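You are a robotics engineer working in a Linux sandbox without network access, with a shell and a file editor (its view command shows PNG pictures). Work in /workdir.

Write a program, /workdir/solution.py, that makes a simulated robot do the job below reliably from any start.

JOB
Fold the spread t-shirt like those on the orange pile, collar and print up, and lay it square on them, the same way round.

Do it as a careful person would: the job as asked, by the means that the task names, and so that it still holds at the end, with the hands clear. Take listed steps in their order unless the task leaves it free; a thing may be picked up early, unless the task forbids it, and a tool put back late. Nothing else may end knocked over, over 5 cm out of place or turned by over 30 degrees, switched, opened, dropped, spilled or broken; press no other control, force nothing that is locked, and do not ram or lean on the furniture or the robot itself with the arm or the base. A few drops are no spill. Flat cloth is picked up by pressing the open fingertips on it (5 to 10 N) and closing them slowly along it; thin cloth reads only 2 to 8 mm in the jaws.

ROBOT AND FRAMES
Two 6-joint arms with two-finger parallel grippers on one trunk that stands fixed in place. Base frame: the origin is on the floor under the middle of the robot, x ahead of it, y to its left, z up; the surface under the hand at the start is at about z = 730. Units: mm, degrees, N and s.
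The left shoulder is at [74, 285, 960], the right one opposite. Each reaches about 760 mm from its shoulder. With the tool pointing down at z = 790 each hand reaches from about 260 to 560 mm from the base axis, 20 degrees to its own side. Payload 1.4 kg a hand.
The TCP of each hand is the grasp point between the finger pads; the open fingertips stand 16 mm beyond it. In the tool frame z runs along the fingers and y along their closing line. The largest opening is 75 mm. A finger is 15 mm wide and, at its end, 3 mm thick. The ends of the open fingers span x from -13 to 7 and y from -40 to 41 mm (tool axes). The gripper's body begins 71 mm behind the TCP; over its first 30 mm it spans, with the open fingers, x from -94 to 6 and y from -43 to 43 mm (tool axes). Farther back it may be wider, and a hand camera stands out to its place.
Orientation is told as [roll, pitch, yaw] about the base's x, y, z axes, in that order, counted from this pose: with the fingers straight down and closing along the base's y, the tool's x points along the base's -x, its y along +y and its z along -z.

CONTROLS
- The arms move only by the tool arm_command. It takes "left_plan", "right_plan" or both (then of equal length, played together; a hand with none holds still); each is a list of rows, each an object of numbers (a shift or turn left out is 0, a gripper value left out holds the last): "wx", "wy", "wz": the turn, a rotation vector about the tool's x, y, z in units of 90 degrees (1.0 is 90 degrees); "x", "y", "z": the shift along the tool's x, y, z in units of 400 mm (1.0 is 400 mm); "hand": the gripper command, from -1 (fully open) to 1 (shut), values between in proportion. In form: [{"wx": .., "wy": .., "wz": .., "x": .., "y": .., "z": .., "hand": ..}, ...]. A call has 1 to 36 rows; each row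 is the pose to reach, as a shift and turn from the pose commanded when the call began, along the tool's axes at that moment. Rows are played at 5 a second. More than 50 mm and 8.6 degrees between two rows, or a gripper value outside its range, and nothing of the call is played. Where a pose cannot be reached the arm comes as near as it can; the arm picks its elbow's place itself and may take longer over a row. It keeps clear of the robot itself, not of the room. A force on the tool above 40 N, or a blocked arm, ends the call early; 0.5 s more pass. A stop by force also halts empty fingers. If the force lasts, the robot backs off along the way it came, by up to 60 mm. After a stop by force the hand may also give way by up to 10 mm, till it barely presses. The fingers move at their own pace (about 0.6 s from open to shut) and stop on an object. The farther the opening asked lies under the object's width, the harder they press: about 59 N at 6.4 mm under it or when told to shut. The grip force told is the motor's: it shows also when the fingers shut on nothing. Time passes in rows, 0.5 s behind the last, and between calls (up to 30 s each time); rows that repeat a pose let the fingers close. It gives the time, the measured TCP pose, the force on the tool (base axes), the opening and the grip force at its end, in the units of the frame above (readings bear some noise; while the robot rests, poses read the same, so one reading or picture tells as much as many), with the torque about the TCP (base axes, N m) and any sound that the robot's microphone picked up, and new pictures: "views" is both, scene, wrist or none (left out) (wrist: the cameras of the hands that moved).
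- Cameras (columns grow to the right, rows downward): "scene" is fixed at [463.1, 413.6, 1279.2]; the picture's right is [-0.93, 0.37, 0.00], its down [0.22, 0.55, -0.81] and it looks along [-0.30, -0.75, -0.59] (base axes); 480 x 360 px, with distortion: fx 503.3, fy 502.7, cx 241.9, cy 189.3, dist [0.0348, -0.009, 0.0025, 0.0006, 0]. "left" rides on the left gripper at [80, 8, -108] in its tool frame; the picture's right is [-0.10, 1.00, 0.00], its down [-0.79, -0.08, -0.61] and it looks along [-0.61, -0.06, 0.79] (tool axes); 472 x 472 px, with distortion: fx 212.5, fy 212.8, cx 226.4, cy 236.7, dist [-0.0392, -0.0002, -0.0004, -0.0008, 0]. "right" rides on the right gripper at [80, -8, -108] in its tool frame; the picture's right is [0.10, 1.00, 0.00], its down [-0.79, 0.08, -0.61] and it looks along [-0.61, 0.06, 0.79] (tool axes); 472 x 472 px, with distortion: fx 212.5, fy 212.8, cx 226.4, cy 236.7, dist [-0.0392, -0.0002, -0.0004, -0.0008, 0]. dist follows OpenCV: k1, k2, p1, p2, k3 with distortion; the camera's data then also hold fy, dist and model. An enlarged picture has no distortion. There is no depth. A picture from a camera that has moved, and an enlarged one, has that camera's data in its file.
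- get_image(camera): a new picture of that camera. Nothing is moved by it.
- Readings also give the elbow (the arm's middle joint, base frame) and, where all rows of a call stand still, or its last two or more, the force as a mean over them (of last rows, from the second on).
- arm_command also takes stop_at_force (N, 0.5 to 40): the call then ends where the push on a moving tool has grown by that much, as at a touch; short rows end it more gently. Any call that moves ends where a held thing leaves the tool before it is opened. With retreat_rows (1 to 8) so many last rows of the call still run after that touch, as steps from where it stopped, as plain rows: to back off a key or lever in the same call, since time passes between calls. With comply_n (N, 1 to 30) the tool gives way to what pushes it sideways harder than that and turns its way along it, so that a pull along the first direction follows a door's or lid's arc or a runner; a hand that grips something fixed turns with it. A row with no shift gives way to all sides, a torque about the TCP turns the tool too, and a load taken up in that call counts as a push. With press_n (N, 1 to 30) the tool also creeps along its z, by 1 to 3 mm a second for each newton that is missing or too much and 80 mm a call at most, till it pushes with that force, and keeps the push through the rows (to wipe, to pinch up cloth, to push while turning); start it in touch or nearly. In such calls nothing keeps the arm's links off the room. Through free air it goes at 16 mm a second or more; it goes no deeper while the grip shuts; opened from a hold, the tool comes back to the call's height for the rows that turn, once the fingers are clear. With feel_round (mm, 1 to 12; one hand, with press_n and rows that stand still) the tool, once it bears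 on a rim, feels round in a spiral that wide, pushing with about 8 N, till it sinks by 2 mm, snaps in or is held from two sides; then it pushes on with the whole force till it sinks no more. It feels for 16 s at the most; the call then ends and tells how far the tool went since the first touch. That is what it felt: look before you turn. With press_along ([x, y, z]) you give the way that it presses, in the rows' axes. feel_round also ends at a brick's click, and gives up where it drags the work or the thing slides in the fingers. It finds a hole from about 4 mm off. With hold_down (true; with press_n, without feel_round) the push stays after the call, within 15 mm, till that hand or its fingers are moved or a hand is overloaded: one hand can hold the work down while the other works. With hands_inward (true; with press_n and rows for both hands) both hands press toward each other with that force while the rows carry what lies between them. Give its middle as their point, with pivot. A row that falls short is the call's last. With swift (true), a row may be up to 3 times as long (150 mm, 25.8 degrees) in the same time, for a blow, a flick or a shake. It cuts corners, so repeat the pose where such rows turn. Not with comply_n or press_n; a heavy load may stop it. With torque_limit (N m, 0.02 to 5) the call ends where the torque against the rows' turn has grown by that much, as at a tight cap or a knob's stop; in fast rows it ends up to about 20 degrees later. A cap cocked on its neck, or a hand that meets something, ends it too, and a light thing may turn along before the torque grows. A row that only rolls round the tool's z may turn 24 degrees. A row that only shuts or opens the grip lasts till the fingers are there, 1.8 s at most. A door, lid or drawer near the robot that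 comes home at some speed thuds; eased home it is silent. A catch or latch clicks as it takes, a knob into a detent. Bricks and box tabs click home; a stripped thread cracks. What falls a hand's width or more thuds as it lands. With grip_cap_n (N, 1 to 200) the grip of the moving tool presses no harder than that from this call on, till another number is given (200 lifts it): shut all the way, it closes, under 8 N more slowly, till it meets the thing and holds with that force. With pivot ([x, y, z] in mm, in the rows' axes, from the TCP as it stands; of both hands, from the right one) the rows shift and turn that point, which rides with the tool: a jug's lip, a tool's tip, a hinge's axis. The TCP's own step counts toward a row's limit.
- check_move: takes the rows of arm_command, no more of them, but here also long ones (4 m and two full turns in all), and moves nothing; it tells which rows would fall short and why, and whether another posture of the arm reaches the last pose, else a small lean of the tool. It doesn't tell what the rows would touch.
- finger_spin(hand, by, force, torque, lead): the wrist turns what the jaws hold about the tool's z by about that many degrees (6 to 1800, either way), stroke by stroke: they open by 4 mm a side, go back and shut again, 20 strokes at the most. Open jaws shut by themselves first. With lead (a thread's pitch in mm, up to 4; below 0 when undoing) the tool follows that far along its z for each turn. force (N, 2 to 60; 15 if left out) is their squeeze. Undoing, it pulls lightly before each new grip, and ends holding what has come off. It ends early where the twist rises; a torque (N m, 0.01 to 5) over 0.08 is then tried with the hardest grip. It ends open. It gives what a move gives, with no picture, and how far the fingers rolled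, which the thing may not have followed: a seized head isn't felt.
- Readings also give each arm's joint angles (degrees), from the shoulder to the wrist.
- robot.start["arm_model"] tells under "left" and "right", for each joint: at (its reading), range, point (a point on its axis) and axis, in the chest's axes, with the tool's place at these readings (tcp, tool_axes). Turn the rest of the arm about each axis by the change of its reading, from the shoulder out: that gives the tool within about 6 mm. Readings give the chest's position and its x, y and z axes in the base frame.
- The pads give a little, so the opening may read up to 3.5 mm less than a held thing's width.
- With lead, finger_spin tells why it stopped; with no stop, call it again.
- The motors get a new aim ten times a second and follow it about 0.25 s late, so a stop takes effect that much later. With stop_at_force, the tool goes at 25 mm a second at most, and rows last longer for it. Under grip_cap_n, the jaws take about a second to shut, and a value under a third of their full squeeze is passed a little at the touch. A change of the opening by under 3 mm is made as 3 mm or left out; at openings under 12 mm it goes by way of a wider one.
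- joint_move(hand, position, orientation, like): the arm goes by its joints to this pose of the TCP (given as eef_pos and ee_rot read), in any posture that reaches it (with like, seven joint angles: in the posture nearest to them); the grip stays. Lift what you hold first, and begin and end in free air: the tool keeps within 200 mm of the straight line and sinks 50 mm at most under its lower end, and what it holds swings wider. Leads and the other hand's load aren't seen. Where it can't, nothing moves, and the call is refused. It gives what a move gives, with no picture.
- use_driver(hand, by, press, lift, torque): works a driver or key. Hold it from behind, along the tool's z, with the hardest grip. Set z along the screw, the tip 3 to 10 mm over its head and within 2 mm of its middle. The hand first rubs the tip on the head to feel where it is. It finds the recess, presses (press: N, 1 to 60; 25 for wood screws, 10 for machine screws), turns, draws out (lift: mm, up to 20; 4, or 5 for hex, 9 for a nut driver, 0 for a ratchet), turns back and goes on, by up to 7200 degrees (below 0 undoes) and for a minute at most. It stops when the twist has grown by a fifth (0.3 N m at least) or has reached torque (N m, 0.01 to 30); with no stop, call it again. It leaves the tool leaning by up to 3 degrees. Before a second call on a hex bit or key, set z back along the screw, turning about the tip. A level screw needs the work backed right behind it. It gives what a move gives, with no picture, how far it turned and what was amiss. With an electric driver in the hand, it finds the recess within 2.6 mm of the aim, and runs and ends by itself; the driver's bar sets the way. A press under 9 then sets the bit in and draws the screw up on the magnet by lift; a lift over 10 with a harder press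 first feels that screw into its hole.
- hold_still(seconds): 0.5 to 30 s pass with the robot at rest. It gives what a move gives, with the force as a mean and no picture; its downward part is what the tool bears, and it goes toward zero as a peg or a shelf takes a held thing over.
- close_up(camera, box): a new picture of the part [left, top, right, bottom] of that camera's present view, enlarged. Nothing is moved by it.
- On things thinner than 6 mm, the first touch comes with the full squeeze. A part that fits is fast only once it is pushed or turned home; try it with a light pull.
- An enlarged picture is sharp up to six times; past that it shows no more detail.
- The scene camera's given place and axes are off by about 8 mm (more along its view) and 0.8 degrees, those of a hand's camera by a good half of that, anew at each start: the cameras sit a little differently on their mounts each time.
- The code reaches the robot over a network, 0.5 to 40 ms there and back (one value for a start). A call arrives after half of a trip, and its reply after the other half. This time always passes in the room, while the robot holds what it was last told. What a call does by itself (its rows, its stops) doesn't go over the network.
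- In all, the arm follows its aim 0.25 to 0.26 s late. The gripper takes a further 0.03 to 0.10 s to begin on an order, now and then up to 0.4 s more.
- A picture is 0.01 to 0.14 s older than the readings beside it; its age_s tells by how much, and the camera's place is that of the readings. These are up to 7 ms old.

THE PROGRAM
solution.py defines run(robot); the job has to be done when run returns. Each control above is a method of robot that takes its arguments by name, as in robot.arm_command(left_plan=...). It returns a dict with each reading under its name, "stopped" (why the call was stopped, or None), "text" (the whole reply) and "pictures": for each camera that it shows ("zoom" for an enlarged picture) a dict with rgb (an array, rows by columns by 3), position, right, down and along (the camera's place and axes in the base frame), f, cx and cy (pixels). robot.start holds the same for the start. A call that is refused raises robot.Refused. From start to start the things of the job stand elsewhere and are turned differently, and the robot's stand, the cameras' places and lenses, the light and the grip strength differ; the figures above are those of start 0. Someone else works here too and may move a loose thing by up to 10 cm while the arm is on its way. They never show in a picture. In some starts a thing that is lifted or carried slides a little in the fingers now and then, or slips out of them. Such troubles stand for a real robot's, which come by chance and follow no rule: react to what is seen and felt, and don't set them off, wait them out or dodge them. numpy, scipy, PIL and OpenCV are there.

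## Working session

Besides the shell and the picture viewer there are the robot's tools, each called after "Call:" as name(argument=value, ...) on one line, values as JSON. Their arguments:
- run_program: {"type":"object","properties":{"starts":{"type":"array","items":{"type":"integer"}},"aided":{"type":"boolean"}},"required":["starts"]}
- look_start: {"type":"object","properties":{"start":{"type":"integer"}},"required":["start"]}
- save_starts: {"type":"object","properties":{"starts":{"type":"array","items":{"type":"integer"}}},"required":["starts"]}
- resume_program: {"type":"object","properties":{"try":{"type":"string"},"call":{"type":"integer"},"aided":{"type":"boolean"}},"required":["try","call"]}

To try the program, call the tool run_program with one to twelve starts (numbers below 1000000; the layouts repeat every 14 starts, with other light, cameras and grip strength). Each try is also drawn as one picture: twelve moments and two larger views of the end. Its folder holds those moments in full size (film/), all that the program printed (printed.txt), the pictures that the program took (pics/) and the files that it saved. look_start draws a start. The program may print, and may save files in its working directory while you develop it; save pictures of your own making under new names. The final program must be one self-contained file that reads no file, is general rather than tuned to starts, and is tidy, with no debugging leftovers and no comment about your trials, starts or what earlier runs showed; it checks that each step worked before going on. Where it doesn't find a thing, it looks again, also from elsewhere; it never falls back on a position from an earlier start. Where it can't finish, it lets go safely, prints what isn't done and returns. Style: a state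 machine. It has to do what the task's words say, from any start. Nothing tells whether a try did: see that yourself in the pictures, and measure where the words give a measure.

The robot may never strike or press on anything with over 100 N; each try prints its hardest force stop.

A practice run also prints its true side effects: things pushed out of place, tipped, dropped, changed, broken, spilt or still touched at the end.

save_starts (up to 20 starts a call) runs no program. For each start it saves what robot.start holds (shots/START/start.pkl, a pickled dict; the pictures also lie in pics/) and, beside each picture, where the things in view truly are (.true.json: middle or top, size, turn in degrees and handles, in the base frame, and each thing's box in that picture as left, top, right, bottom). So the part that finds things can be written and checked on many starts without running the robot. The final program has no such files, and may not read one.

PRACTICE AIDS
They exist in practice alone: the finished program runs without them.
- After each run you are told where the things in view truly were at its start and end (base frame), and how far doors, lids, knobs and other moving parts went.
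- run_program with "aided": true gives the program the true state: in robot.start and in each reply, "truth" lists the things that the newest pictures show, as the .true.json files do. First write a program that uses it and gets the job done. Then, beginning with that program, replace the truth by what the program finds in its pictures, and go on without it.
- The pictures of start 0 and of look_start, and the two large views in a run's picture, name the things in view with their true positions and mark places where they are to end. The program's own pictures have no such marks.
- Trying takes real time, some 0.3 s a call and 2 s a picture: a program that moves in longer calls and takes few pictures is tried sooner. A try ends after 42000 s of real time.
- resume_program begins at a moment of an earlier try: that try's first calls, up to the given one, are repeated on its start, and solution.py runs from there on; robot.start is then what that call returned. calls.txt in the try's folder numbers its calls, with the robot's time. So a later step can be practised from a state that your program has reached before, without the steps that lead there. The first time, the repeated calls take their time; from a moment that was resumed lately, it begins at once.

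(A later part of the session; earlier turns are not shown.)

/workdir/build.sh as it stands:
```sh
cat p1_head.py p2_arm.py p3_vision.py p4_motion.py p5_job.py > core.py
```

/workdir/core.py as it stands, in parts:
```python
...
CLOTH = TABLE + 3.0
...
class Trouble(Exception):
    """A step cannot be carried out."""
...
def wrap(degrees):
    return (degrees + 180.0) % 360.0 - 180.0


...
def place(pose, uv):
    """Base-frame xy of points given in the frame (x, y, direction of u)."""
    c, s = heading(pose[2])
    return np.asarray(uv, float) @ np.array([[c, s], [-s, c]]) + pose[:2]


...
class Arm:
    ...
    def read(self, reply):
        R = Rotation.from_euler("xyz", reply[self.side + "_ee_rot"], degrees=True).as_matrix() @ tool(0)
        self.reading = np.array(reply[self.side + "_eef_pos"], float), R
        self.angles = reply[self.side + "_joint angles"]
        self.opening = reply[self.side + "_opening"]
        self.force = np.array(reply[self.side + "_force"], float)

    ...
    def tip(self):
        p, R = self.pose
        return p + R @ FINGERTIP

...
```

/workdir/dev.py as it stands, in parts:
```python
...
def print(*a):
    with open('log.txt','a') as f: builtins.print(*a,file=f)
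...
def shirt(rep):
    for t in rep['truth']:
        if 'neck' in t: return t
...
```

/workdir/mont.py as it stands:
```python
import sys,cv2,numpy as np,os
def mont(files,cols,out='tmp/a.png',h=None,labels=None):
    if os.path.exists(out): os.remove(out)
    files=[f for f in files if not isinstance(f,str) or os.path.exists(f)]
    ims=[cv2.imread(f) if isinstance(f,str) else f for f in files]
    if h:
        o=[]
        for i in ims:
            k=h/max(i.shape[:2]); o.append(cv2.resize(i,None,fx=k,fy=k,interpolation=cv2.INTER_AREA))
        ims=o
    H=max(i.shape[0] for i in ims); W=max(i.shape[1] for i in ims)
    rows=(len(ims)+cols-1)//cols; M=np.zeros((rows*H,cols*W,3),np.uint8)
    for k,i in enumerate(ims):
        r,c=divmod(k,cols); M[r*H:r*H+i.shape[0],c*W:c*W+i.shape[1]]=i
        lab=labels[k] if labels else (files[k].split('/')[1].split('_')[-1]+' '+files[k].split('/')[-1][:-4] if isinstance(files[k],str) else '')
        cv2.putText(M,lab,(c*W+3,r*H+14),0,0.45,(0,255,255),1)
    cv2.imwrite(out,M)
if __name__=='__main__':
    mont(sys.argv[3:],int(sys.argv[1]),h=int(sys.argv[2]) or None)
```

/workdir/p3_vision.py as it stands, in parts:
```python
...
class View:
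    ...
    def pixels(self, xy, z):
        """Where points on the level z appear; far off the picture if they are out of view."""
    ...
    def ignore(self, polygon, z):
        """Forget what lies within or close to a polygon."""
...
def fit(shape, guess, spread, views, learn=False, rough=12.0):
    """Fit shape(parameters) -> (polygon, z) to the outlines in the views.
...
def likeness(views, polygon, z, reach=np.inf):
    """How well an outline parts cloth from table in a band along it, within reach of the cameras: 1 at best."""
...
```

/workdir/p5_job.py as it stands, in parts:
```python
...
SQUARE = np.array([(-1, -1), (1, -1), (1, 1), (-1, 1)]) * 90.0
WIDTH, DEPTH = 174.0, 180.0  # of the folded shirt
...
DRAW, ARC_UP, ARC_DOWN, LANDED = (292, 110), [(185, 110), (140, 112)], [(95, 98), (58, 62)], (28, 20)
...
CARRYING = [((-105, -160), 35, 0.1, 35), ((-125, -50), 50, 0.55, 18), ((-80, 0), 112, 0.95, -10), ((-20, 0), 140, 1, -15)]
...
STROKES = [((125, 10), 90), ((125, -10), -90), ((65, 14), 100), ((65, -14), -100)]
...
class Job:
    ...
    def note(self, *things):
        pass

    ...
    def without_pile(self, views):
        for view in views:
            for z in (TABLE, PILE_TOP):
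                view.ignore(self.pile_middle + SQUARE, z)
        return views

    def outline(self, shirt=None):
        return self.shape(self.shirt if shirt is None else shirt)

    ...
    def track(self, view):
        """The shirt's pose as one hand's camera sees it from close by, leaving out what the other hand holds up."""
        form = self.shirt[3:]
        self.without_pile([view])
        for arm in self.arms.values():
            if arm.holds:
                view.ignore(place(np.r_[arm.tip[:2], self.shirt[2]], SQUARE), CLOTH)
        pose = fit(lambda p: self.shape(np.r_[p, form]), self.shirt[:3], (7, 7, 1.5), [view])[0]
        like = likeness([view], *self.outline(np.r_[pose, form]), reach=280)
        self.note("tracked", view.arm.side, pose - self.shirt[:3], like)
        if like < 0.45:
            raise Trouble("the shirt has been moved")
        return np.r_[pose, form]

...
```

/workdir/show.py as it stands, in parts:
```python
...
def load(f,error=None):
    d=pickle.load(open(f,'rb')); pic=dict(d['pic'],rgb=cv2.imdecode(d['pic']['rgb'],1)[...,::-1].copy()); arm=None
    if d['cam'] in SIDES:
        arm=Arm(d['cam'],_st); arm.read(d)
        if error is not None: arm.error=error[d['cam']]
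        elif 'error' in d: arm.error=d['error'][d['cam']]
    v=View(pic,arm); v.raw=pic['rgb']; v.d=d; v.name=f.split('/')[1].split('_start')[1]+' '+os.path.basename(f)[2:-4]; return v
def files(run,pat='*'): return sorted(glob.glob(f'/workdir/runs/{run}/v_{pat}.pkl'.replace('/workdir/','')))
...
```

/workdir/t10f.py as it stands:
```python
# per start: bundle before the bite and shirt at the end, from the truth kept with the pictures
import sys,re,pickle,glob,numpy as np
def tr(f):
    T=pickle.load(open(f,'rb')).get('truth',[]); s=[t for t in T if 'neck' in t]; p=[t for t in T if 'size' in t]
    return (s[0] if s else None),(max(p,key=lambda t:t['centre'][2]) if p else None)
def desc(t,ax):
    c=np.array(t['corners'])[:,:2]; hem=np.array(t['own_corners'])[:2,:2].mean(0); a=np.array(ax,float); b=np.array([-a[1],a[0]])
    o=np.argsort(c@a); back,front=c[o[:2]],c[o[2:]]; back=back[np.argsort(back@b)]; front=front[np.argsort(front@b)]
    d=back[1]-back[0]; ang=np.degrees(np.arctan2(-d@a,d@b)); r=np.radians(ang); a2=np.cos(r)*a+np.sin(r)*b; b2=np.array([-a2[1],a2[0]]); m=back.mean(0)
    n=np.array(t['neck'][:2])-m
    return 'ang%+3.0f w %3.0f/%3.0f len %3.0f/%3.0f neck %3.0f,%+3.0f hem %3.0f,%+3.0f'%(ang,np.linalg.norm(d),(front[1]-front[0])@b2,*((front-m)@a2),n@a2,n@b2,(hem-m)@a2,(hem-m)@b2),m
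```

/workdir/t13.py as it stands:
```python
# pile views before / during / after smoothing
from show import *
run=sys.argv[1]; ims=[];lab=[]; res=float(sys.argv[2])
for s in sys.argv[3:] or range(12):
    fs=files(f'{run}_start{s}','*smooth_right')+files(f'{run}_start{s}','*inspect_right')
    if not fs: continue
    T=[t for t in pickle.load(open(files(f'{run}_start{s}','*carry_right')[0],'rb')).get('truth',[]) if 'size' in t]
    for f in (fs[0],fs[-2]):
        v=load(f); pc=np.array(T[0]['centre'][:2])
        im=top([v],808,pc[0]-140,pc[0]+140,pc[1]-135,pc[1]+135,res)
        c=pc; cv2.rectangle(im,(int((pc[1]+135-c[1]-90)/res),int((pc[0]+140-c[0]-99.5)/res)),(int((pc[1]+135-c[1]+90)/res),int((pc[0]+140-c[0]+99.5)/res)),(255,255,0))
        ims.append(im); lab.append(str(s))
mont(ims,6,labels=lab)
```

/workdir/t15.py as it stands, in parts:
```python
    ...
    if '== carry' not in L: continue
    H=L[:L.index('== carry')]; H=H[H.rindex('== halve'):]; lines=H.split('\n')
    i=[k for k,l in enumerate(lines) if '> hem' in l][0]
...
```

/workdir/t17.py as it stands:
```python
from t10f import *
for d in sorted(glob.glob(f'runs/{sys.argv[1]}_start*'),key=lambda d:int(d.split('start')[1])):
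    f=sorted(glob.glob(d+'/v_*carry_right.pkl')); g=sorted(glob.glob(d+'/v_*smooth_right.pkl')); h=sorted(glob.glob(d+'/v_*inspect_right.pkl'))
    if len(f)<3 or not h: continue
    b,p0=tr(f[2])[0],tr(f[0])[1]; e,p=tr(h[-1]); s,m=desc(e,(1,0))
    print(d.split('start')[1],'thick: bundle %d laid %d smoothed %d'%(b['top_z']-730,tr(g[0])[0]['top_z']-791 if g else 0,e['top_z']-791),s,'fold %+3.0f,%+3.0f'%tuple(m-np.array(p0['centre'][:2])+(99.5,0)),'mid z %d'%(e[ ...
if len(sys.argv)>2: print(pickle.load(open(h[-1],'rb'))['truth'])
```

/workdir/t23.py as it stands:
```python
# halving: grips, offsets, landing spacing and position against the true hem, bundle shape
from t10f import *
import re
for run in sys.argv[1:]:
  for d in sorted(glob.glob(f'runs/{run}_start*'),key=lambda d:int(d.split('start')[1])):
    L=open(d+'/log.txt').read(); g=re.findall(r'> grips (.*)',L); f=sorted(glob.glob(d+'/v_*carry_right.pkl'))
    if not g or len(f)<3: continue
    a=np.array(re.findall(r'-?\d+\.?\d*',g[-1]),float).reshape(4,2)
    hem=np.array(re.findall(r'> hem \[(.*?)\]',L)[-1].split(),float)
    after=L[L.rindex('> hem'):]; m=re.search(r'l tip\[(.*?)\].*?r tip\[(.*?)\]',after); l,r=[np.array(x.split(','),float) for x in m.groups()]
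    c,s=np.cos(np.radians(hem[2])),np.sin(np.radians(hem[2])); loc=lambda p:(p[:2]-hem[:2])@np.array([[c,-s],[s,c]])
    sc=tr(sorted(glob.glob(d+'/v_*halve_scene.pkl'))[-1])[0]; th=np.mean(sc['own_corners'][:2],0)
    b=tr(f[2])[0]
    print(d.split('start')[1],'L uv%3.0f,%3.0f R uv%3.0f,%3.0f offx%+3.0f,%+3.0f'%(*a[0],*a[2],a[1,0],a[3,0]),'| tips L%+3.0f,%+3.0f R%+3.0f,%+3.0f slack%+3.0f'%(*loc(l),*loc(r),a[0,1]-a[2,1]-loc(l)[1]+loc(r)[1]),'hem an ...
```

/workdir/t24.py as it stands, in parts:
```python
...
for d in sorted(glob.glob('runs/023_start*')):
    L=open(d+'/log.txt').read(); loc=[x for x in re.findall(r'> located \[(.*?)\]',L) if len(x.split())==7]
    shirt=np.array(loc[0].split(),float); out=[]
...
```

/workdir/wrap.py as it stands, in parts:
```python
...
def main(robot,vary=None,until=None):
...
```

```bash
cd /workdir && python - <<'E'
s=open('p5_job.py').read()
old=s[s.index("        self.without_pile([view])\n        for arm in self.arms.values():"):s.index("        return np.r_[pose, form]")]
new='''        self.without_pile([view])
        holding = [arm for arm in self.arms.values() if arm.holds]
        for arm in holding:
            view.ignore(place(np.r_[arm.tip[:2], self.shirt[2]], SQUARE), CLOTH)
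        pose = fit(lambda p: self.shape(np.r_[p, form]), self.shirt[:3], (7, 7, 1.5), [view])[0]
        like = likeness([view], *self.outline(np.r_[pose, form]), reach=280)
        self.note("tracked", view.arm.side, pose - self.shirt[:3], like)
        if like < 0.45 and not holding:
            raise Trouble("the shirt has been moved")
'''
s=s.replace(old,new); open('p5_job.py','w').write(s)
E
sh build.sh; cat > solution.py <<'E'
import sys; sys.path.insert(0,'/workdir')
import wrap, core
def C(over=0,tw=0,end=0):
    k=1+tw/90
    return dict(CARRYING=[((-105,-160),35,.1,35),((-125,-50+over),50,.55*k,18),((-80,over*1.2),112,.95*k,-10),((-20,over),140,k,-15)],
                LAYING=[((-124,over*.4),85,-(tw+end)/2,-10),((-59,0),55,-end,12),((-20,0),26,-end,35),((0,0),18,-end,40)])
Cs=[C(0,4,4),C(14),C(0,14,0)]
S=[dict(),dict(STROKES=[((145,8),90),((145,-8),-90),((100,16),95),((100,-16),-95),((55,20),100),((55,-20),-100)])]
V={k:{**Cs[k%3],**S[k//3%2]} for k in range(14)}
D={k:getattr(core,k) for v in V.values() for k in v}
def vary(s):
    v=V.get(s%14,{})
    for k,x in {**D,**v}.items(): setattr(core,k,x)
    return s%14%3, s%14//3%2
def run(robot): wrap.main(robot,vary)
E
cp solution.py tmp/sol_024.py; (VARY=1 python mock.py q 0 1 2 3 4 5 6 > tmp/m1.txt 2>&1 & VARY=1 python mock.py q 7 8 9 10 11 12 13 > tmp/m2.txt 2>&1; wait); cat tmp/m1.txt tmp/m2.txt | cut -c1-220
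```

```text
0 t=184 calls 125 pics 41 survey:46 shift:160 flip:74 side:53 halve:39 carry:312 smooth:535 inspect:533
1 t=184 calls 127 pics 41 survey:62 shift:170 flip:84 side:54 halve:36 carry:304 smooth:484 inspect:527
2 t=183 calls 126 pics 41 survey:48 shift:163 flip:83 side:58 halve:38 carry:306 smooth:491 inspect:525
3 t=197 calls 141 pics 41 survey:73 shift:173 flip:75 side:56 halve:37 carry:312 smooth:495 inspect:525
4 t=199 calls 143 pics 41 survey:47 shift:163 flip:69 side:55 halve:37 carry:316 smooth:509 inspect:533
5 t=197 calls 140 pics 41 survey:74 shift:172 flip:76 side:56 halve:37 carry:309 smooth:480 inspect:527
6 t=182 calls 125 pics 41 survey:82 shift:174 flip:56 side:57 halve:39 carry:298 smooth:498 inspect:525
7 t=183 calls 126 pics 41 survey:54 shift:167 flip:77 side:57 halve:35 carry:305 smooth:499 inspect:528
8 t=193 calls 134 pics 44 survey:58 shift:128 flip:79 side:53 halve:34 carry:301 smooth:475 inspect:530
9 t=202 calls 145 pics 41 survey:46 shift:164 flip:86 side:57 halve:33 carry:296 smooth:502 inspect:533
10 t=206 calls 149 pics 41 survey:60 shift:169 flip:84 side:56 halve:32 carry:287 smooth:534 inspect:533
11 t=213 calls 154 pics 44 survey:67 shift:170 flip:101 side:54 halve:33 carry:299 smooth:472 inspect:528
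12 t=184 calls 127 pics 41 survey:43 shift:163 flip:69 side:55 halve:33 carry:297 smooth:519 inspect:531
13 t=186 calls 128 pics 41 survey:40 shift:155 flip:81 side:56 halve:34 carry:295 smooth:514 inspect:533
```

Call:
run_program(starts=[30,96,97,87,88,89,90,91,92,93,94,95], aided=true)

```text
start 30: the program ran to its end; ended at 203 s after 178 calls; force stops 0; side effects: none; picture: runs/024_start30/film.png
truly, at the start (base frame, mm): orange t-shirt middle [397.0, 90.0, 732.0], its own corners (two of the hem, then the upper outer ends) [[622.0, -29.0, 732.0], [578.0, 269.0, 732.0], [264.0, 303.0, 733.0], [331.0, -152.0, 733.0]], the middle of its top edge [219.0, 64.0, 732.0], 100% lying open; folded orange t-shirt middle [312.0, -321.0, 781.0], turned -90.0 degrees; folded orange t-shirt middle [319.0, -323.0, 760.0], turned -89.0 degrees; folded orange t-shirt middle [313.0, -318.0, 740.0], turned -91.0 degrees
truly, at the end (base frame, mm): orange t-shirt middle [300.0, -320.0, 802.0], its own corners (two of the hem, then the upper outer ends) [[397.0, -286.0, 802.0], [401.0, -343.0, 798.0], [332.0, -287.0, 803.0], [279.0, -313.0, 796.0]], the middle of its top edge [384.0, -320.0, 797.0], 29% lying open; folded orange t-shirt middle [312.0, -321.0, 781.0], turned -90.0 degrees; folded orange t-shirt middle [319.0, -323.0, 760.0], turned -89.0 degrees; folded orange t-shirt middle [313.0, -318.0, 740.0], turned -91.0 degrees
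end None t=203 real=4299

start 96: the program ran to its end; ended at 201 s after 182 calls; force stops 0; side effects: none; picture: runs/024_start96/film.png
truly, at the start (base frame, mm): orange t-shirt middle [428.0, 1.0, 732.0], its own corners (two of the hem, then the upper outer ends) [[590.0, -195.0, 732.0], [664.0, 97.0, 732.0], [387.0, 249.0, 733.0], [274.0, -197.0, 733.0]], the middle of its top edge [254.0, 45.0, 732.0], 100% lying open; folded orange t-shirt middle [312.0, -421.0, 781.0], turned -90.0 degrees; folded orange t-shirt middle [318.0, -423.0, 760.0], turned -89.0 degrees; folded orange t-shirt middle [312.0, -418.0, 740.0], turned -91.0 degrees
truly, at the end (base frame, mm): orange t-shirt middle [296.0, -414.0, 802.0], its own corners (two of the hem, then the upper outer ends) [[400.0, -385.0, 803.0], [409.0, -459.0, 799.0], [312.0, -387.0, 812.0], [297.0, -419.0, 796.0]], the middle of its top edge [370.0, -419.0, 797.0], 30% lying open
end None t=200 real=4195

start 97: the program ran to its end; ended at 205 s after 181 calls; force stops 0; side effects: none; picture: runs/024_start97/film.png
truly, at the start (base frame, mm): orange t-shirt middle [374.0, -90.0, 732.0], its own corners (two of the hem, then the upper outer ends) [[575.0, -247.0, 732.0], [584.0, 54.0, 732.0], [280.0, 143.0, 733.0], [266.0, -317.0, 733.0]], the middle of its top edge [194.0, -85.0, 732.0], 100% lying open; folded orange t-shirt middle [312.0, -471.0, 781.0], turned -90.0 degrees; folded orange t-shirt middle [318.0, -473.0, 760.0], turned -89.0 degrees; folded orange t-shirt middle [312.0, -468.0, 740.0], turned -91.0 degrees
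truly, at the end (base frame, mm): orange t-shirt middle [298.0, -463.0, 803.0], its own corners (two of the hem, then the upper outer ends) [[387.0, -436.0, 800.0], [392.0, -489.0, 797.0], [339.0, -431.0, 803.0], [279.0, -457.0, 796.0]], the middle of its top edge [379.0, -459.0, 797.0], 28% lying open; folded orange t-shirt middle [312.0, -471.0, 781.0], turned -90.0 degrees; folded orange t-shirt middle [318.0, -473.0, 760.0], turned -89.0 degrees; folded orange t-shirt middle [312.0, -468.0, 740.0], turned -91.0 degrees
end None t=205 real=4636

start 87: the program ran to its end; ended at 236 s after 208 calls; force stops 0; side effects: none; picture: runs/024_start87/film.png
truly, at the start (base frame, mm): orange t-shirt middle [526.0, 88.0, 732.0], its own corners (two of the hem, then the upper outer ends) [[709.0, -89.0, 732.0], [750.0, 209.0, 732.0], [457.0, 329.0, 733.0], [395.0, -127.0, 733.0]], the middle of its top edge [348.0, 112.0, 732.0], 100% lying open; folded orange t-shirt middle [412.0, -321.0, 781.0], turned -90.0 degrees; folded orange t-shirt middle [419.0, -323.0, 760.0], turned -89.0 degrees; folded orange t-shirt middle [413.0, -318.0, 740.0], turned -91.0 degrees
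truly, at the end (base frame, mm): orange t-shirt middle [400.0, -320.0, 802.0], its own corners (two of the hem, then the upper outer ends) [[509.0, -246.0, 790.0], [497.0, -360.0, 798.0], [436.0, -289.0, 796.0], [370.0, -294.0, 796.0]], the middle of its top edge [476.0, -340.0, 797.0], 30% lying open; folded orange t-shirt middle [412.0, -321.0, 781.0], turned -90.0 degrees; folded orange t-shirt middle [419.0, -323.0, 760.0], turned -89.0 degrees; folded orange t-shirt middle [413.0, -318.0, 740.0], turned -91.0 degrees
end None t=236 real=5150

start 88: the program ran to its end; ended at 222 s after 199 calls; force stops 0; side effects: none; picture: runs/024_start88/film.png
truly, at the start (base frame, mm): orange t-shirt middle [416.0, -57.0, 732.0], its own corners (two of the hem, then the upper outer ends) [[636.0, -185.0, 732.0], [604.0, 115.0, 733.0], [291.0, 162.0, 733.0], [340.0, -296.0, 733.0]], the middle of its top edge [237.0, -76.0, 732.0], 100% lying open; folded orange t-shirt middle [312.0, -471.0, 781.0], turned -90.0 degrees; folded orange t-shirt middle [318.0, -473.0, 760.0], turned -89.0 degrees; folded orange t-shirt middle [312.0, -468.0, 740.0], turned -91.0 degrees
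truly, at the end (base frame, mm): orange t-shirt middle [304.0, -457.0, 801.0], its own corners (two of the hem, then the upper outer ends) [[409.0, -432.0, 803.0], [409.0, -504.0, 799.0], [317.0, -422.0, 813.0], [297.0, -449.0, 796.0]], the middle of its top edge [389.0, -461.0, 797.0], 30% lying open; folded orange t-shirt middle [311.0, -470.0, 781.0], turned -90.0 degrees; folded orange t-shirt middle [318.0, -471.0, 760.0], turned -89.0 degrees; folded orange t-shirt middle [312.0, -466.0, 740.0], turned -92.0 degrees
end None t=222 real=5049

start 89: the program ran to its end; ended at 217 s after 195 calls; force stops 0; side effects: none; picture: runs/024_start89/film.png
truly, at the start (base frame, mm): orange t-shirt middle [509.0, 102.0, 732.0], its own corners (two of the hem, then the upper outer ends) [[728.0, -28.0, 732.0], [699.0, 271.0, 732.0], [386.0, 321.0, 733.0], [431.0, -137.0, 733.0]], the middle of its top edge [330.0, 84.0, 732.0], 100% lying open; folded orange t-shirt middle [412.0, -371.0, 781.0], turned -90.0 degrees; folded orange t-shirt middle [419.0, -373.0, 760.0], turned -89.0 degrees; folded orange t-shirt middle [413.0, -368.0, 740.0], turned -91.0 degrees
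truly, at the end (base frame, mm): orange t-shirt middle [400.0, -362.0, 802.0], its own corners (two of the hem, then the upper outer ends) [[496.0, -335.0, 801.0], [491.0, -397.0, 800.0], [448.0, -342.0, 797.0], [387.0, -342.0, 796.0]], the middle of its top edge [482.0, -376.0, 796.0], 29% lying open; folded orange t-shirt middle [412.0, -371.0, 781.0], turned -90.0 degrees; folded orange t-shirt middle [419.0, -373.0, 760.0], turned -89.0 degrees; folded orange t-shirt middle [413.0, -368.0, 740.0], turned -91.0 degrees
end None t=217 real=4786

start 90: the program ran to its end; ended at 210 s after 186 calls; force stops 0; side effects: none; picture: runs/024_start90/film.png
truly, at the start (base frame, mm): orange t-shirt middle [501.0, 123.0, 732.0], its own corners (two of the hem, then the upper outer ends) [[678.0, -60.0, 732.0], [729.0, 237.0, 732.0], [440.0, 366.0, 733.0], [363.0, -87.0, 733.0]], the middle of its top edge [324.0, 153.0, 732.0], 100% lying open; folded orange t-shirt middle [412.0, -321.0, 781.0], turned -90.0 degrees; folded orange t-shirt middle [418.0, -323.0, 760.0], turned -89.0 degrees; folded orange t-shirt middle [412.0, -318.0, 740.0], turned -91.0 degrees
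truly, at the end (base frame, mm): orange t-shirt middle [402.0, -319.0, 801.0], its own corners (two of the hem, then the upper outer ends) [[511.0, -289.0, 802.0], [503.0, -353.0, 798.0], [424.0, -287.0, 806.0], [426.0, -330.0, 796.0]], the middle of its top edge [476.0, -325.0, 806.0], 30% lying open; folded orange t-shirt middle [412.0, -321.0, 781.0], turned -90.0 degrees; folded orange t-shirt middle [418.0, -323.0, 760.0], turned -89.0 degrees; folded orange t-shirt middle [412.0, -318.0, 740.0], turned -91.0 degrees
end None t=210 real=4569

start 91: the program ran to its end; ended at 200 s after 175 calls; force stops 0; side effects: none; picture: runs/024_start91/film.png
truly, at the start (base frame, mm): orange t-shirt middle [429.0, 78.0, 732.0], its own corners (two of the hem, then the upper outer ends) [[627.0, -81.0, 732.0], [641.0, 219.0, 732.0], [338.0, 312.0, 733.0], [318.0, -148.0, 733.0]], the middle of its top edge [249.0, 86.0, 732.0], 100% lying open; folded orange t-shirt middle [312.0, -371.0, 781.0], turned -90.0 degrees; folded orange t-shirt middle [318.0, -373.0, 760.0], turned -89.0 degrees; folded orange t-shirt middle [312.0, -368.0, 740.0], turned -91.0 degrees
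truly, at the end (base frame, mm): orange t-shirt middle [299.0, -372.0, 801.0], its own corners (two of the hem, then the upper outer ends) [[399.0, -348.0, 802.0], [402.0, -415.0, 799.0], [311.0, -342.0, 807.0], [318.0, -380.0, 796.0]], the middle of its top edge [382.0, -366.0, 803.0], 29% lying open; folded orange t-shirt middle [312.0, -371.0, 781.0], turned -90.0 degrees; folded orange t-shirt middle [318.0, -373.0, 760.0], turned -89.0 degrees; folded orange t-shirt middle [312.0, -368.0, 740.0], turned -91.0 degrees
end None t=200 real=4319

start 92: the program ran to its end; ended at 216 s after 194 calls; force stops 0; side effects: none; picture: runs/024_start92/film.png
truly, at the start (base frame, mm): orange t-shirt middle [467.0, -4.0, 732.0], its own corners (two of the hem, then the upper outer ends) [[635.0, -195.0, 732.0], [700.0, 99.0, 732.0], [418.0, 242.0, 733.0], [319.0, -207.0, 733.0]], the middle of its top edge [291.0, 35.0, 732.0], 100% lying open; folded orange t-shirt middle [362.0, -421.0, 781.0], turned -90.0 degrees; folded orange t-shirt middle [368.0, -423.0, 760.0], turned -89.0 degrees; folded orange t-shirt middle [362.0, -418.0, 740.0], turned -91.0 degrees
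truly, at the end (base frame, mm): orange t-shirt middle [346.0, -410.0, 802.0], its own corners (two of the hem, then the upper outer ends) [[451.0, -376.0, 803.0], [455.0, -439.0, 800.0], [362.0, -378.0, 810.0], [353.0, -405.0, 796.0]], the middle of its top edge [425.0, -416.0, 797.0], 31% lying open; folded orange t-shirt middle [362.0, -422.0, 781.0], turned -90.0 degrees; folded orange t-shirt middle [362.0, -418.0, 740.0], turned -91.0 degrees
end None t=216 real=4631

start 93: the program ran to its end; ended at 217 s after 188 calls; force stops 0; side effects: none; picture: runs/024_start93/film.png
truly, at the start (base frame, mm): orange t-shirt middle [432.0, -45.0, 732.0], its own corners (two of the hem, then the upper outer ends) [[616.0, -221.0, 732.0], [655.0, 78.0, 733.0], [362.0, 197.0, 733.0], [302.0, -260.0, 733.0]], the middle of its top edge [254.0, -21.0, 732.0], 100% lying open; folded orange t-shirt middle [312.0, -471.0, 781.0], turned -90.0 degrees; folded orange t-shirt middle [318.0, -473.0, 760.0], turned -89.0 degrees; folded orange t-shirt middle [312.0, -468.0, 740.0], turned -91.0 degrees
truly, at the end (base frame, mm): orange t-shirt middle [292.0, -464.0, 802.0], its own corners (two of the hem, then the upper outer ends) [[394.0, -430.0, 808.0], [389.0, -500.0, 799.0], [320.0, -428.0, 806.0], [296.0, -467.0, 796.0]], the middle of its top edge [369.0, -449.0, 800.0], 30% lying open
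end None t=217 real=4578

start 94: the program ran to its end; ended at 220 s after 187 calls; force stops 0; side effects: none; picture: runs/024_start94/film.png
truly, at the start (base frame, mm): orange t-shirt middle [481.0, -89.0, 732.0], its own corners (two of the hem, then the upper outer ends) [[695.0, -227.0, 732.0], [677.0, 73.0, 732.0], [366.0, 134.0, 733.0], [394.0, -325.0, 733.0]], the middle of its top edge [301.0, -100.0, 732.0], 100% lying open; folded orange t-shirt middle [362.0, -521.0, 781.0], turned -90.0 degrees; folded orange t-shirt middle [368.0, -523.0, 760.0], turned -89.0 degrees; folded orange t-shirt middle [362.0, -518.0, 740.0], turned -91.0 degrees
truly, at the end (base frame, mm): orange t-shirt middle [348.0, -509.0, 802.0], its own corners (two of the hem, then the upper outer ends) [[438.0, -469.0, 801.0], [443.0, -532.0, 798.0], [391.0, -479.0, 799.0], [344.0, -506.0, 795.0]], the middle of its top edge [435.0, -502.0, 797.0], 29% lying open; folded orange t-shirt middle [361.0, -521.0, 781.0], turned -90.0 degrees; folded orange t-shirt middle [368.0, -523.0, 760.0], turned -89.0 degrees; folded orange t-shirt middle [362.0, -518.0, 740.0], turned -91.0 degrees
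end None t=220 real=4888

start 95: the program ran to its end; ended at 232 s after 209 calls; force stops 0; side effects: none; picture: runs/024_start95/film.png
truly, at the start (base frame, mm): orange t-shirt middle [479.0, 92.0, 732.0], its own corners (two of the hem, then the upper outer ends) [[618.0, -120.0, 732.0], [723.0, 162.0, 732.0], [465.0, 344.0, 733.0], [303.0, -88.0, 733.0]], the middle of its top edge [310.0, 156.0, 732.0], 100% lying open; folded orange t-shirt middle [362.0, -371.0, 781.0], turned -90.0 degrees; folded orange t-shirt middle [368.0, -373.0, 760.0], turned -89.0 degrees; folded orange t-shirt middle [362.0, -368.0, 740.0], turned -91.0 degrees
truly, at the end (base frame, mm): orange t-shirt middle [353.0, -365.0, 801.0], its own corners (two of the hem, then the upper outer ends) [[448.0, -333.0, 801.0], [457.0, -393.0, 801.0], [391.0, -347.0, 796.0], [320.0, -321.0, 800.0]], the middle of its top edge [433.0, -372.0, 797.0], 32% lying open; folded orange t-shirt middle [362.0, -371.0, 781.0], turned -90.0 degrees; folded orange t-shirt middle [368.0, -373.0, 760.0], turned -89.0 degrees; folded orange t-shirt middle [362.0, -368.0, 740.0], turned -91.0 degrees
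end None t=232 real=5055
```

```bash
cd /workdir; python t10.py 024; python t17.py 024; python t23.py 024; grep -c "TROUBLE\|> again" runs/024_start*/log.txt | tr '\n' ' '; python t13.py 024 1.25 30 96 97 87 88 89 90 91 92 93 94 95
```

```text
30 B ang+15 w 175/167 len 171/171 neck 169, -8 hem 170, -6 bite  17, -1 | E ang +6 w 168/165 len 178/185 neck 165,-11 hem 177, -6 fold  +9, -6 top 834 pile+0
87 B ang+14 w 183/196 len 162/174 neck 163, -5 hem 171,+13 bite  19, -1 | E ang +1 w 173/185 len 175/182 neck 155,-11 hem 180, +9 fold +12, +6 top 833 pile+0
88 B ang+10 w 166/175 len 175/165 neck 172, +1 hem 171, +6 bite  20, -1 | E ang +1 w 168/175 len 178/184 neck 163, -7 hem 180, -9 fold +18, +8 top 829 pile-1
89 B ang+13 w 179/175 len 168/169 neck 174, -3 hem 163, -0 bite  18, +1 | E ang +0 w 174/170 len 165/178 neck 159,-15 hem 165, -1 fold +16, +6 top 839 pile+0
90 B ang +3 w 171/173 len 167/183 neck 172, -9 hem 175, -9 bite  19, +4 | E ang -0 w 172/169 len 185/195 neck 161, -2 hem 187, +1 fold  +8, +0 top 829 pile+0
91 B ang +4 w 182/167 len 170/172 neck 162, -1 hem 165,-11 bite  18, +3 | E ang +4 w 174/168 len 179/187 neck 163, +1 hem 177,-14 fold +10, -9 top 827 pile+0
92 B ang +9 w 173/172 len 179/182 neck 161, -6 hem 178, +5 bite  17, +3 | E ang +1 w 173/169 len 186/189 neck 156, -1 hem 183, +7 fold  +8, +2 top 835 pile+0
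93 B ang +8 w 173/173 len 172/172 neck 161, +5 hem 171, +1 bite  18, +0 | E ang +2 w 173/170 len 175/183 neck 162, +8 hem 177, -1 fold  +4, -6 top 834 pile+0
94 B ang+15 w 172/170 len 160/169 neck 105,-14 hem 163, -1 bite  17, -0 | E ang +9 w 172/171 len 161/176 neck 162,-12 hem 165, -5 fold +16, -2 top 835 pile+0
95 B ang -2 w 179/164 len 169/168 neck 170, -6 hem 162, -3 bite  17, +2 | E ang +3 w 172/168 len 184/186 neck 159,-13 hem 177, -3 fold +14, +2 top 834 pile+0
96 B ang +1 w 172/174 len 181/180 neck 172, -3 hem 179, -2 bite  18, +4 | E ang +0 w 166/175 len 192/187 neck 161, +0 hem 188, -0 fold  +6, +1 top 835 pile+0
97 B ang+17 w 170/159 len 166/168 neck 102, -5 hem 158, -6 bite  17, +2 | E ang +4 w 167/161 len 175/176 neck 161, -4 hem 169, -6 fold  +8, +4 top 835 pile+0
30 thick: bundle 40 laid 43 smoothed 33 ang +6 w 168/166 len 180/187 neck 164,-10 hem 180, -6 fold  +7, -6 mid z 11 pile [0. 0. 0.]
87 thick: bundle 41 laid 42 smoothed 42 ang -3 w 177/188 len 175/172 neck 150,-17 hem 175,+21 fold +14, +6 mid z 11 pile [0. 0. 0.]
88 thick: bundle 43 laid 38 smoothed 32 ang -1 w 170/178 len 183/186 neck 165, +2 hem 185, -5 fold +12,+10 mid z 10 pile [-1.  1.  0.]
89 thick: bundle 47 laid 48 smoothed 38 ang -1 w 175/169 len 173/182 neck 161, -8 hem 172, +2 fold  +8, +6 mid z 11 pile [0. 0. 0.]
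90 thick: bundle 40 laid 38 smoothed 33 ang -1 w 174/168 len 186/195 neck 157, -2 hem 188, +2 fold  +6, +0 mid z 10 pile [0. 0. 0.]
91 thick: bundle 37 laid 36 smoothed 33 ang +4 w 175/169 len 179/188 neck 162, +2 hem 179,-14 fold  +8, -8 mid z 10 pile [0. 0. 0.]
92 thick: bundle 48 laid 44 smoothed 41 ang +2 w 174/169 len 186/191 neck 157, -0 hem 185, +7 fold  +6, +1 mid z 11 pile 
93 thick: bundle 43 laid 43 smoothed 33 ang +4 w 176/166 len 175/188 neck 159,+14 hem 181, -3 fold  -2, -3 mid z 11 pile [0. 0. 0.]
94 thick: bundle 53 laid 44 smoothed 36 ang +9 w 173/171 len 164/179 neck 164, -4 hem 170, -3 fold +10, -2 mid z 11 pile [-1.  0.  0.]
95 thick: bundle 49 laid 43 smoothed 32 ang +4 w 171/169 len 186/190 neck 161,-14 hem 181, -6 fold  +9, +2 mid z 10 pile [0. 0. 0.]
96 thick: bundle 42 laid 44 smoothed 38 ang +1 w 170/176 len 190/190 neck 154, -2 hem 188, -5 fold  +4, +2 mid z 11 pile 
97 thick: bundle 54 laid 44 smoothed 36 ang +4 w 167/161 len 176/178 neck 160, -2 hem 170, -6 fold  +6, +2 mid z 12 pile [  0.   3. -41.]
30 L uv 40, 57 R uv 36,-56 offx -4,-15 | tips L-28,+66 R-27,-62 slack-15 hem ang+10 true +8,+11 | ang+15 w 175/167 len 171/171 neck 169, -8 hem 170, -6 40.0
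87 L uv 33, 57 R uv 35,-65 offx +6,-23 | tips L-30,+58 R-30,-72 slack -8 hem ang +8 true+12,+27 | ang+14 w 183/196 len 162/174 neck 163, -5 hem 171,+13 41.0
88 L uv 38, 61 R uv 37,-60 offx -6,-11 | tips L-24,+68 R-27,-75 slack-23 hem ang+11 true +3, -5 | ang+10 w 166/175 len 175/165 neck 172, +1 hem 171, +6 43.0
89 L uv 37, 60 R uv 38,-64 offx -5,-14 | tips L-28,+70 R-30,-69 slack-15 hem ang +7 true +8, +9 | ang+13 w 179/175 len 168/169 neck 174, -3 hem 163, -0 47.0
90 L uv 36, 66 R uv 42,-69 offx -8,-18 | tips L-25,+73 R-30,-74 slack-12 hem ang +4 true+12, -7 | ang +3 w 171/173 len 167/183 neck 172, -9 hem 175, -9 40.0
91 L uv 37, 66 R uv 38,-60 offx -6,-12 | tips L-26,+72 R-29,-73 slack-19 hem ang +3 true +3, +3 | ang +4 w 182/167 len 170/172 neck 162, -1 hem 165,-11 37.0
92 L uv 38, 64 R uv 41,-66 offx -3, -6 | tips L-27,+70 R-30,-78 slack-18 hem ang+10 true+14, +6 | ang +9 w 173/172 len 179/182 neck 161, -6 hem 178, +5 48.0
93 L uv 38, 66 R uv 37,-63 offx -8,-13 | tips L-29,+71 R-28,-76 slack-18 hem ang +7 true +4, -1 | ang +8 w 173/173 len 172/172 neck 161, +5 hem 171, +1 43.0
94 L uv 35, 65 R uv 39,-65 offx -4, -4 | tips L-26,+68 R-31,-77 slack-14 hem ang +8 true +0,+13 | ang+15 w 172/170 len 160/169 neck 105,-14 hem 163, -1 53.0
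95 L uv 43, 79 R uv 43,-60 offx-10, -8 | tips L-28,+78 R-30,-80 slack-18 hem ang -2 true +5, -3 | ang -2 w 179/164 len 169/168 neck 170, -6 hem 162, -3 49.0
96 L uv 32, 56 R uv 35,-58 offx -3,-20 | tips L-27,+66 R-29,-62 slack-14 hem ang +5 true +2, +3 | ang +1 w 172/174 len 181/180 neck 172, -3 hem 179, -2 42.0
97 L uv 36, 62 R uv 40,-65 offx -5, -9 | tips L-24,+68 R-28,-74 slack-15 hem ang+10 true +1, +5 | ang+17 w 170/159 len 166/168 neck 102, -5 hem 158, -6 54.0
runs/024_start30/log.txt:0 runs/024_start87/log.txt:0 runs/024_start88/log.txt:0 runs/024_start89/log.txt:0 runs/024_start90/log.txt:0 runs/024_start91/log.txt:0 runs/024_start92/log.txt:0 runs/024_start93/log.txt:0 runs/024_start94/log.txt:0 runs/024_start95/log.txt:0 runs/024_start96/log.txt:0 runs/024_start97/log.txt:0 
```

View /workdir/tmp/a.png

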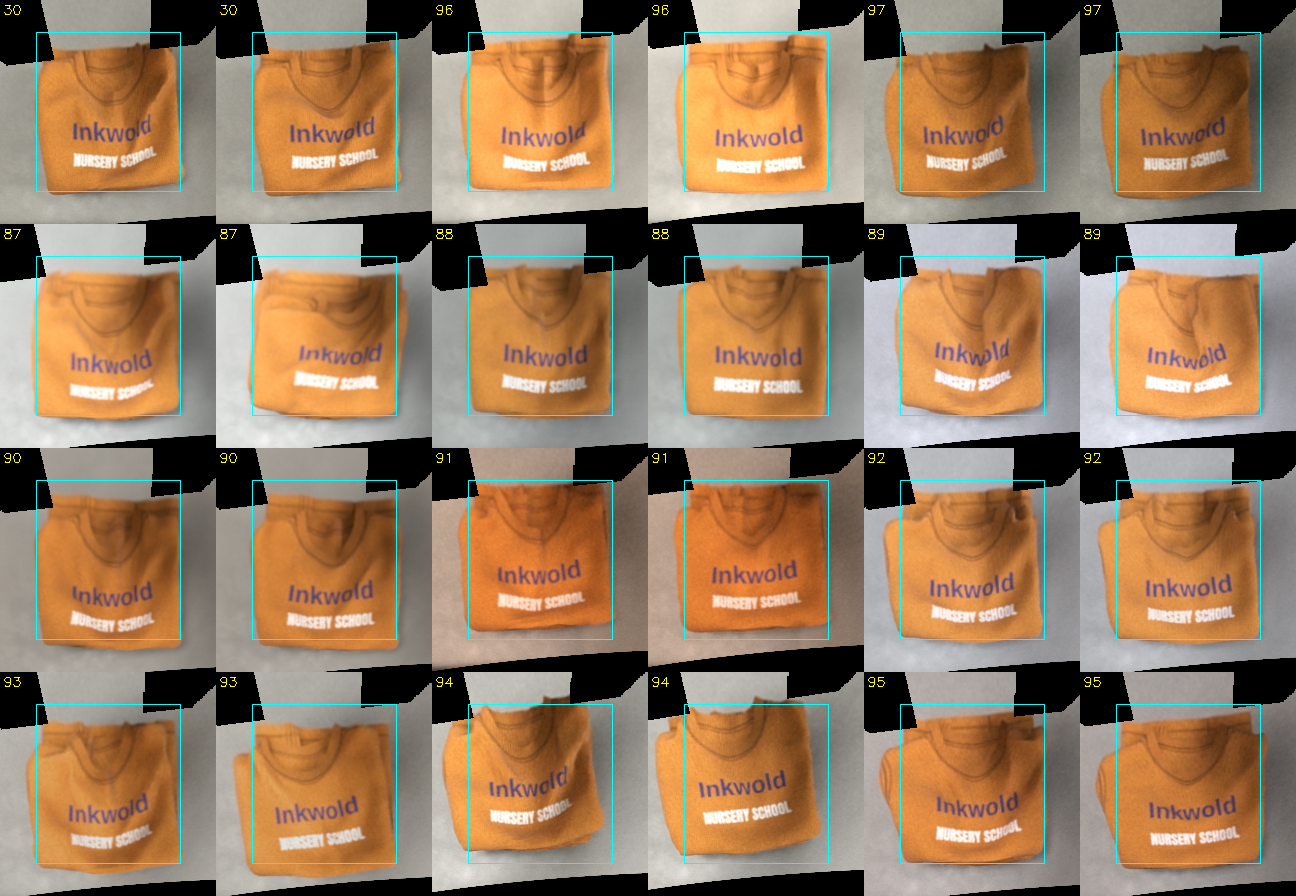

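```bash
cd /workdir && cat > t25.py <<'E'
# the hem's swing in the draw
from t10f import *
import re
for run in sys.argv[1:]:
  for d in sorted(glob.glob(f'runs/{run}_start*'),key=lambda d:int(d.split('start')[1])):
    L=open(d+'/log.txt').read(); g=re.findall(r'> grips (.*)',L)
    if not g or '> hem' not in L: continue
    a=np.array(re.findall(r'-?\d+\.?\d*',g[-1]),float).reshape(4,2)
    hem,dh=[np.array(x.split(),float) for x in re.findall(r'> hem \[(.*?)\] \[(.*?)\]',L)[-1]]
    seg=L[L.rindex('> grips'):L.rindex('> hem')]; before=L[L.rindex('== halve'):L.rindex('> grips')]
    T=lambda s:[np.array([x.split() for x in m],object) for m in re.findall(r'T mid \[(.*?)\].*?neck \[(.*?)\] hem \[(.*?)\]',s)]
    h=lambda t:np.array(t[2],float).reshape(2,2).mean(0)
    t0=T(L[:L.rindex('== halve')]+before[:before.index('> located')])[-1]; t1=T(L[:L.rindex('> grips')])[-1]; t2=T(L[:L.rindex('> hem')])[-1]
    m=re.findall(r'l tip\[(.*?)\] err\[(.*?)\].*?op (\S+?)/.*?r tip\[(.*?)\] err\[(.*?)\].*?op (\S+?)/',seg)[-1]
    print(d[5:].replace('start',''),'uL-uR%+3.0f'%(a[0,0]-a[2,0]),'dhem',dh.round().astype(int),'| pinches moved hem',(h(t1)-h(t0)).round().astype(int),'neck',(np.array(t1[1],float)-np.array(t0[1],float))[:2].astype(int),'| errL',m[1],'errR',m[4],'op',m[2],m[5],'neck z',t2[1][2])
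E
python t25.py 023 024; cat > t26.py <<'E'
from show import *
run=sys.argv[1]; ims=[];lab=[]
for s in sys.argv[2:]:
    f=files(f'{run}_start{s}','*halve_*'); k=[i for i,x in enumerate(f) if 'scene' in x][-1]
    for x in (f[k-3],f[k-2],f[k-1]):
        v=load(x); ims.append(v.raw[:320,:,::-1]); lab.append(v.name)
    v=load(f[k]); c=v.pixels(np.array([[480.,20]]),780)[0].astype(int); ims.append(cv2.resize(v.raw[max(c[1]-80,0):c[1]+80,max(c[0]-118,0):c[0]+118,::-1],(472,320),interpolation=cv2.INTER_CUBIC)); lab.append(v.name)
mont(ims,4,h=215,labels=lab)
E
python t26.py 024 94 97 91 96
```

```text
023_46 uL-uR +5 dhem [-17  11   3] | pinches moved hem [  1 -16] neck [ 5 -8] | errL 1,1,-4 errR -1,1,-1 op 1.8 2.1 neck z 823
023_49 uL-uR +2 dhem [-3  4  2] | pinches moved hem [  0 -20] neck [ 1 -9] | errL 2,2,-4 errR -1,2,-1 op 2.5 2.5 neck z 822
023_53 uL-uR -4 dhem [-8  0 -1] | pinches moved hem [ -1 -22] neck [ -3 -15] | errL 0,2,-5 errR -2,1,-2 op 1.6 3.1 neck z 836
023_56 uL-uR +1 dhem [-44   5   2] | pinches moved hem [ -2 -16] neck [ 4 -9] | errL 0,1,-5 errR -3,2,-4 op 2.7 2.4 neck z 828
023_57 uL-uR+10 dhem [12 -4 -1] | pinches moved hem [ 4 -4] neck [-6 -3] | errL 1,1,-3 errR -2,2,1 op 2.0 2.9 neck z 843
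023_61 uL-uR +2 dhem [ 6 -4  0] | pinches moved hem [  3 -14] neck [ 0 -6] | errL 2,2,-3 errR -4,2,-2 op 1.6 3.6 neck z 821
023_73 uL-uR -1 dhem [-12  -6   2] | pinches moved hem [ -2 -20] neck [-10 -17] | errL 0,1,-4 errR -1,0,0 op 2.6 3.5 neck z 834
023_76 uL-uR +1 dhem [-26   8   5] | pinches moved hem [ -4 -22] neck [1 2] | errL 1,1,-5 errR -2,3,0 op 2.6 2.6 neck z 827
023_78 uL-uR -2 dhem [-18   2   3] | pinches moved hem [  3 -16] neck [ -3 -13] | errL 1,1,-4 errR 0,1,-2 op 2.0 2.3 neck z 837
023_79 uL-uR +3 dhem [-40  -5   7] | pinches moved hem [-10 -20] neck [4 4] | errL 2,1,-1 errR -3,2,0 op 2.6 3.3 neck z 847
023_80 uL-uR +1 dhem [21  2 -2] | pinches moved hem [  1 -12] neck [  3 -10] | errL 5,2,-6 errR -5,2,-2 op 2.0 2.3 neck z 845
024_30 uL-uR +4 dhem [-24  -5   7] | pinches moved hem [ -6 -19] neck [ -4 -11] | errL 2,3,-3 errR -2,1,1 op 2.7 2.7 neck z 856
024_87 uL-uR -2 dhem [-33   3   6] | pinches moved hem [ -4 -22] neck [ -8 -10] | errL 5,0,-3 errR -7,-2,-2 op 2.8 3.1 neck z 847
024_88 uL-uR +1 dhem [-42   2   7] | pinches moved hem [ -4 -18] neck [ 2 -8] | errL 1,1,-4 errR 0,5,0 op 1.9 3.0 neck z 852
024_89 uL-uR -1 dhem [-24  -1   5] | pinches moved hem [  0 -16] neck [ -2 -12] | errL 2,1,-4 errR -4,2,-1 op 2.3 2.3 neck z 851
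024_90 uL-uR -5 dhem [-39   1   4] | pinches moved hem [ -5 -19] neck [-13 -17] | errL 3,3,-5 errR -5,2,3 op 2.4 3.1 neck z 848
024_91 uL-uR -2 dhem [-12   0  -1] | pinches moved hem [ -2 -18] neck [ 1 -5] | errL 1,2,-2 errR -7,1,2 op 2.8 2.8 neck z 850
024_92 uL-uR -3 dhem [-33   1   7] | pinches moved hem [  0 -18] neck [ 4 13] | errL 1,2,-4 errR -3,3,0 op 2.4 2.6 neck z 849
024_93 uL-uR +1 dhem [-34   1   4] | pinches moved hem [ -4 -21] neck [ 1 -3] | errL 2,1,-4 errR -4,2,1 op 3.0 2.3 neck z 850
024_94 uL-uR -4 dhem [-21   0   3] | pinches moved hem [ -5 -16] neck [ 1 -7] | errL 5,1,-5 errR -4,1,-9 op 2.8 3.1 neck z 842
024_95 uL-uR -0 dhem [-2  6  1] | pinches moved hem [  2 -10] neck [ 4 -3] | errL 3,5,-8 errR -3,3,-3 op 1.8 3.5 neck z 829
024_96 uL-uR -4 dhem [-9  2  2] | pinches moved hem [  1 -22] neck [-4 -2] | errL 3,3,-2 errR -5,2,-1 op 2.7 3.0 neck z 852
024_97 uL-uR -4 dhem [-32  -5   6] | pinches moved hem [ -8 -20] neck [  3 -10] | errL 3,4,-5 errR -4,5,-3 op 2.9 3.4 neck z 840
```

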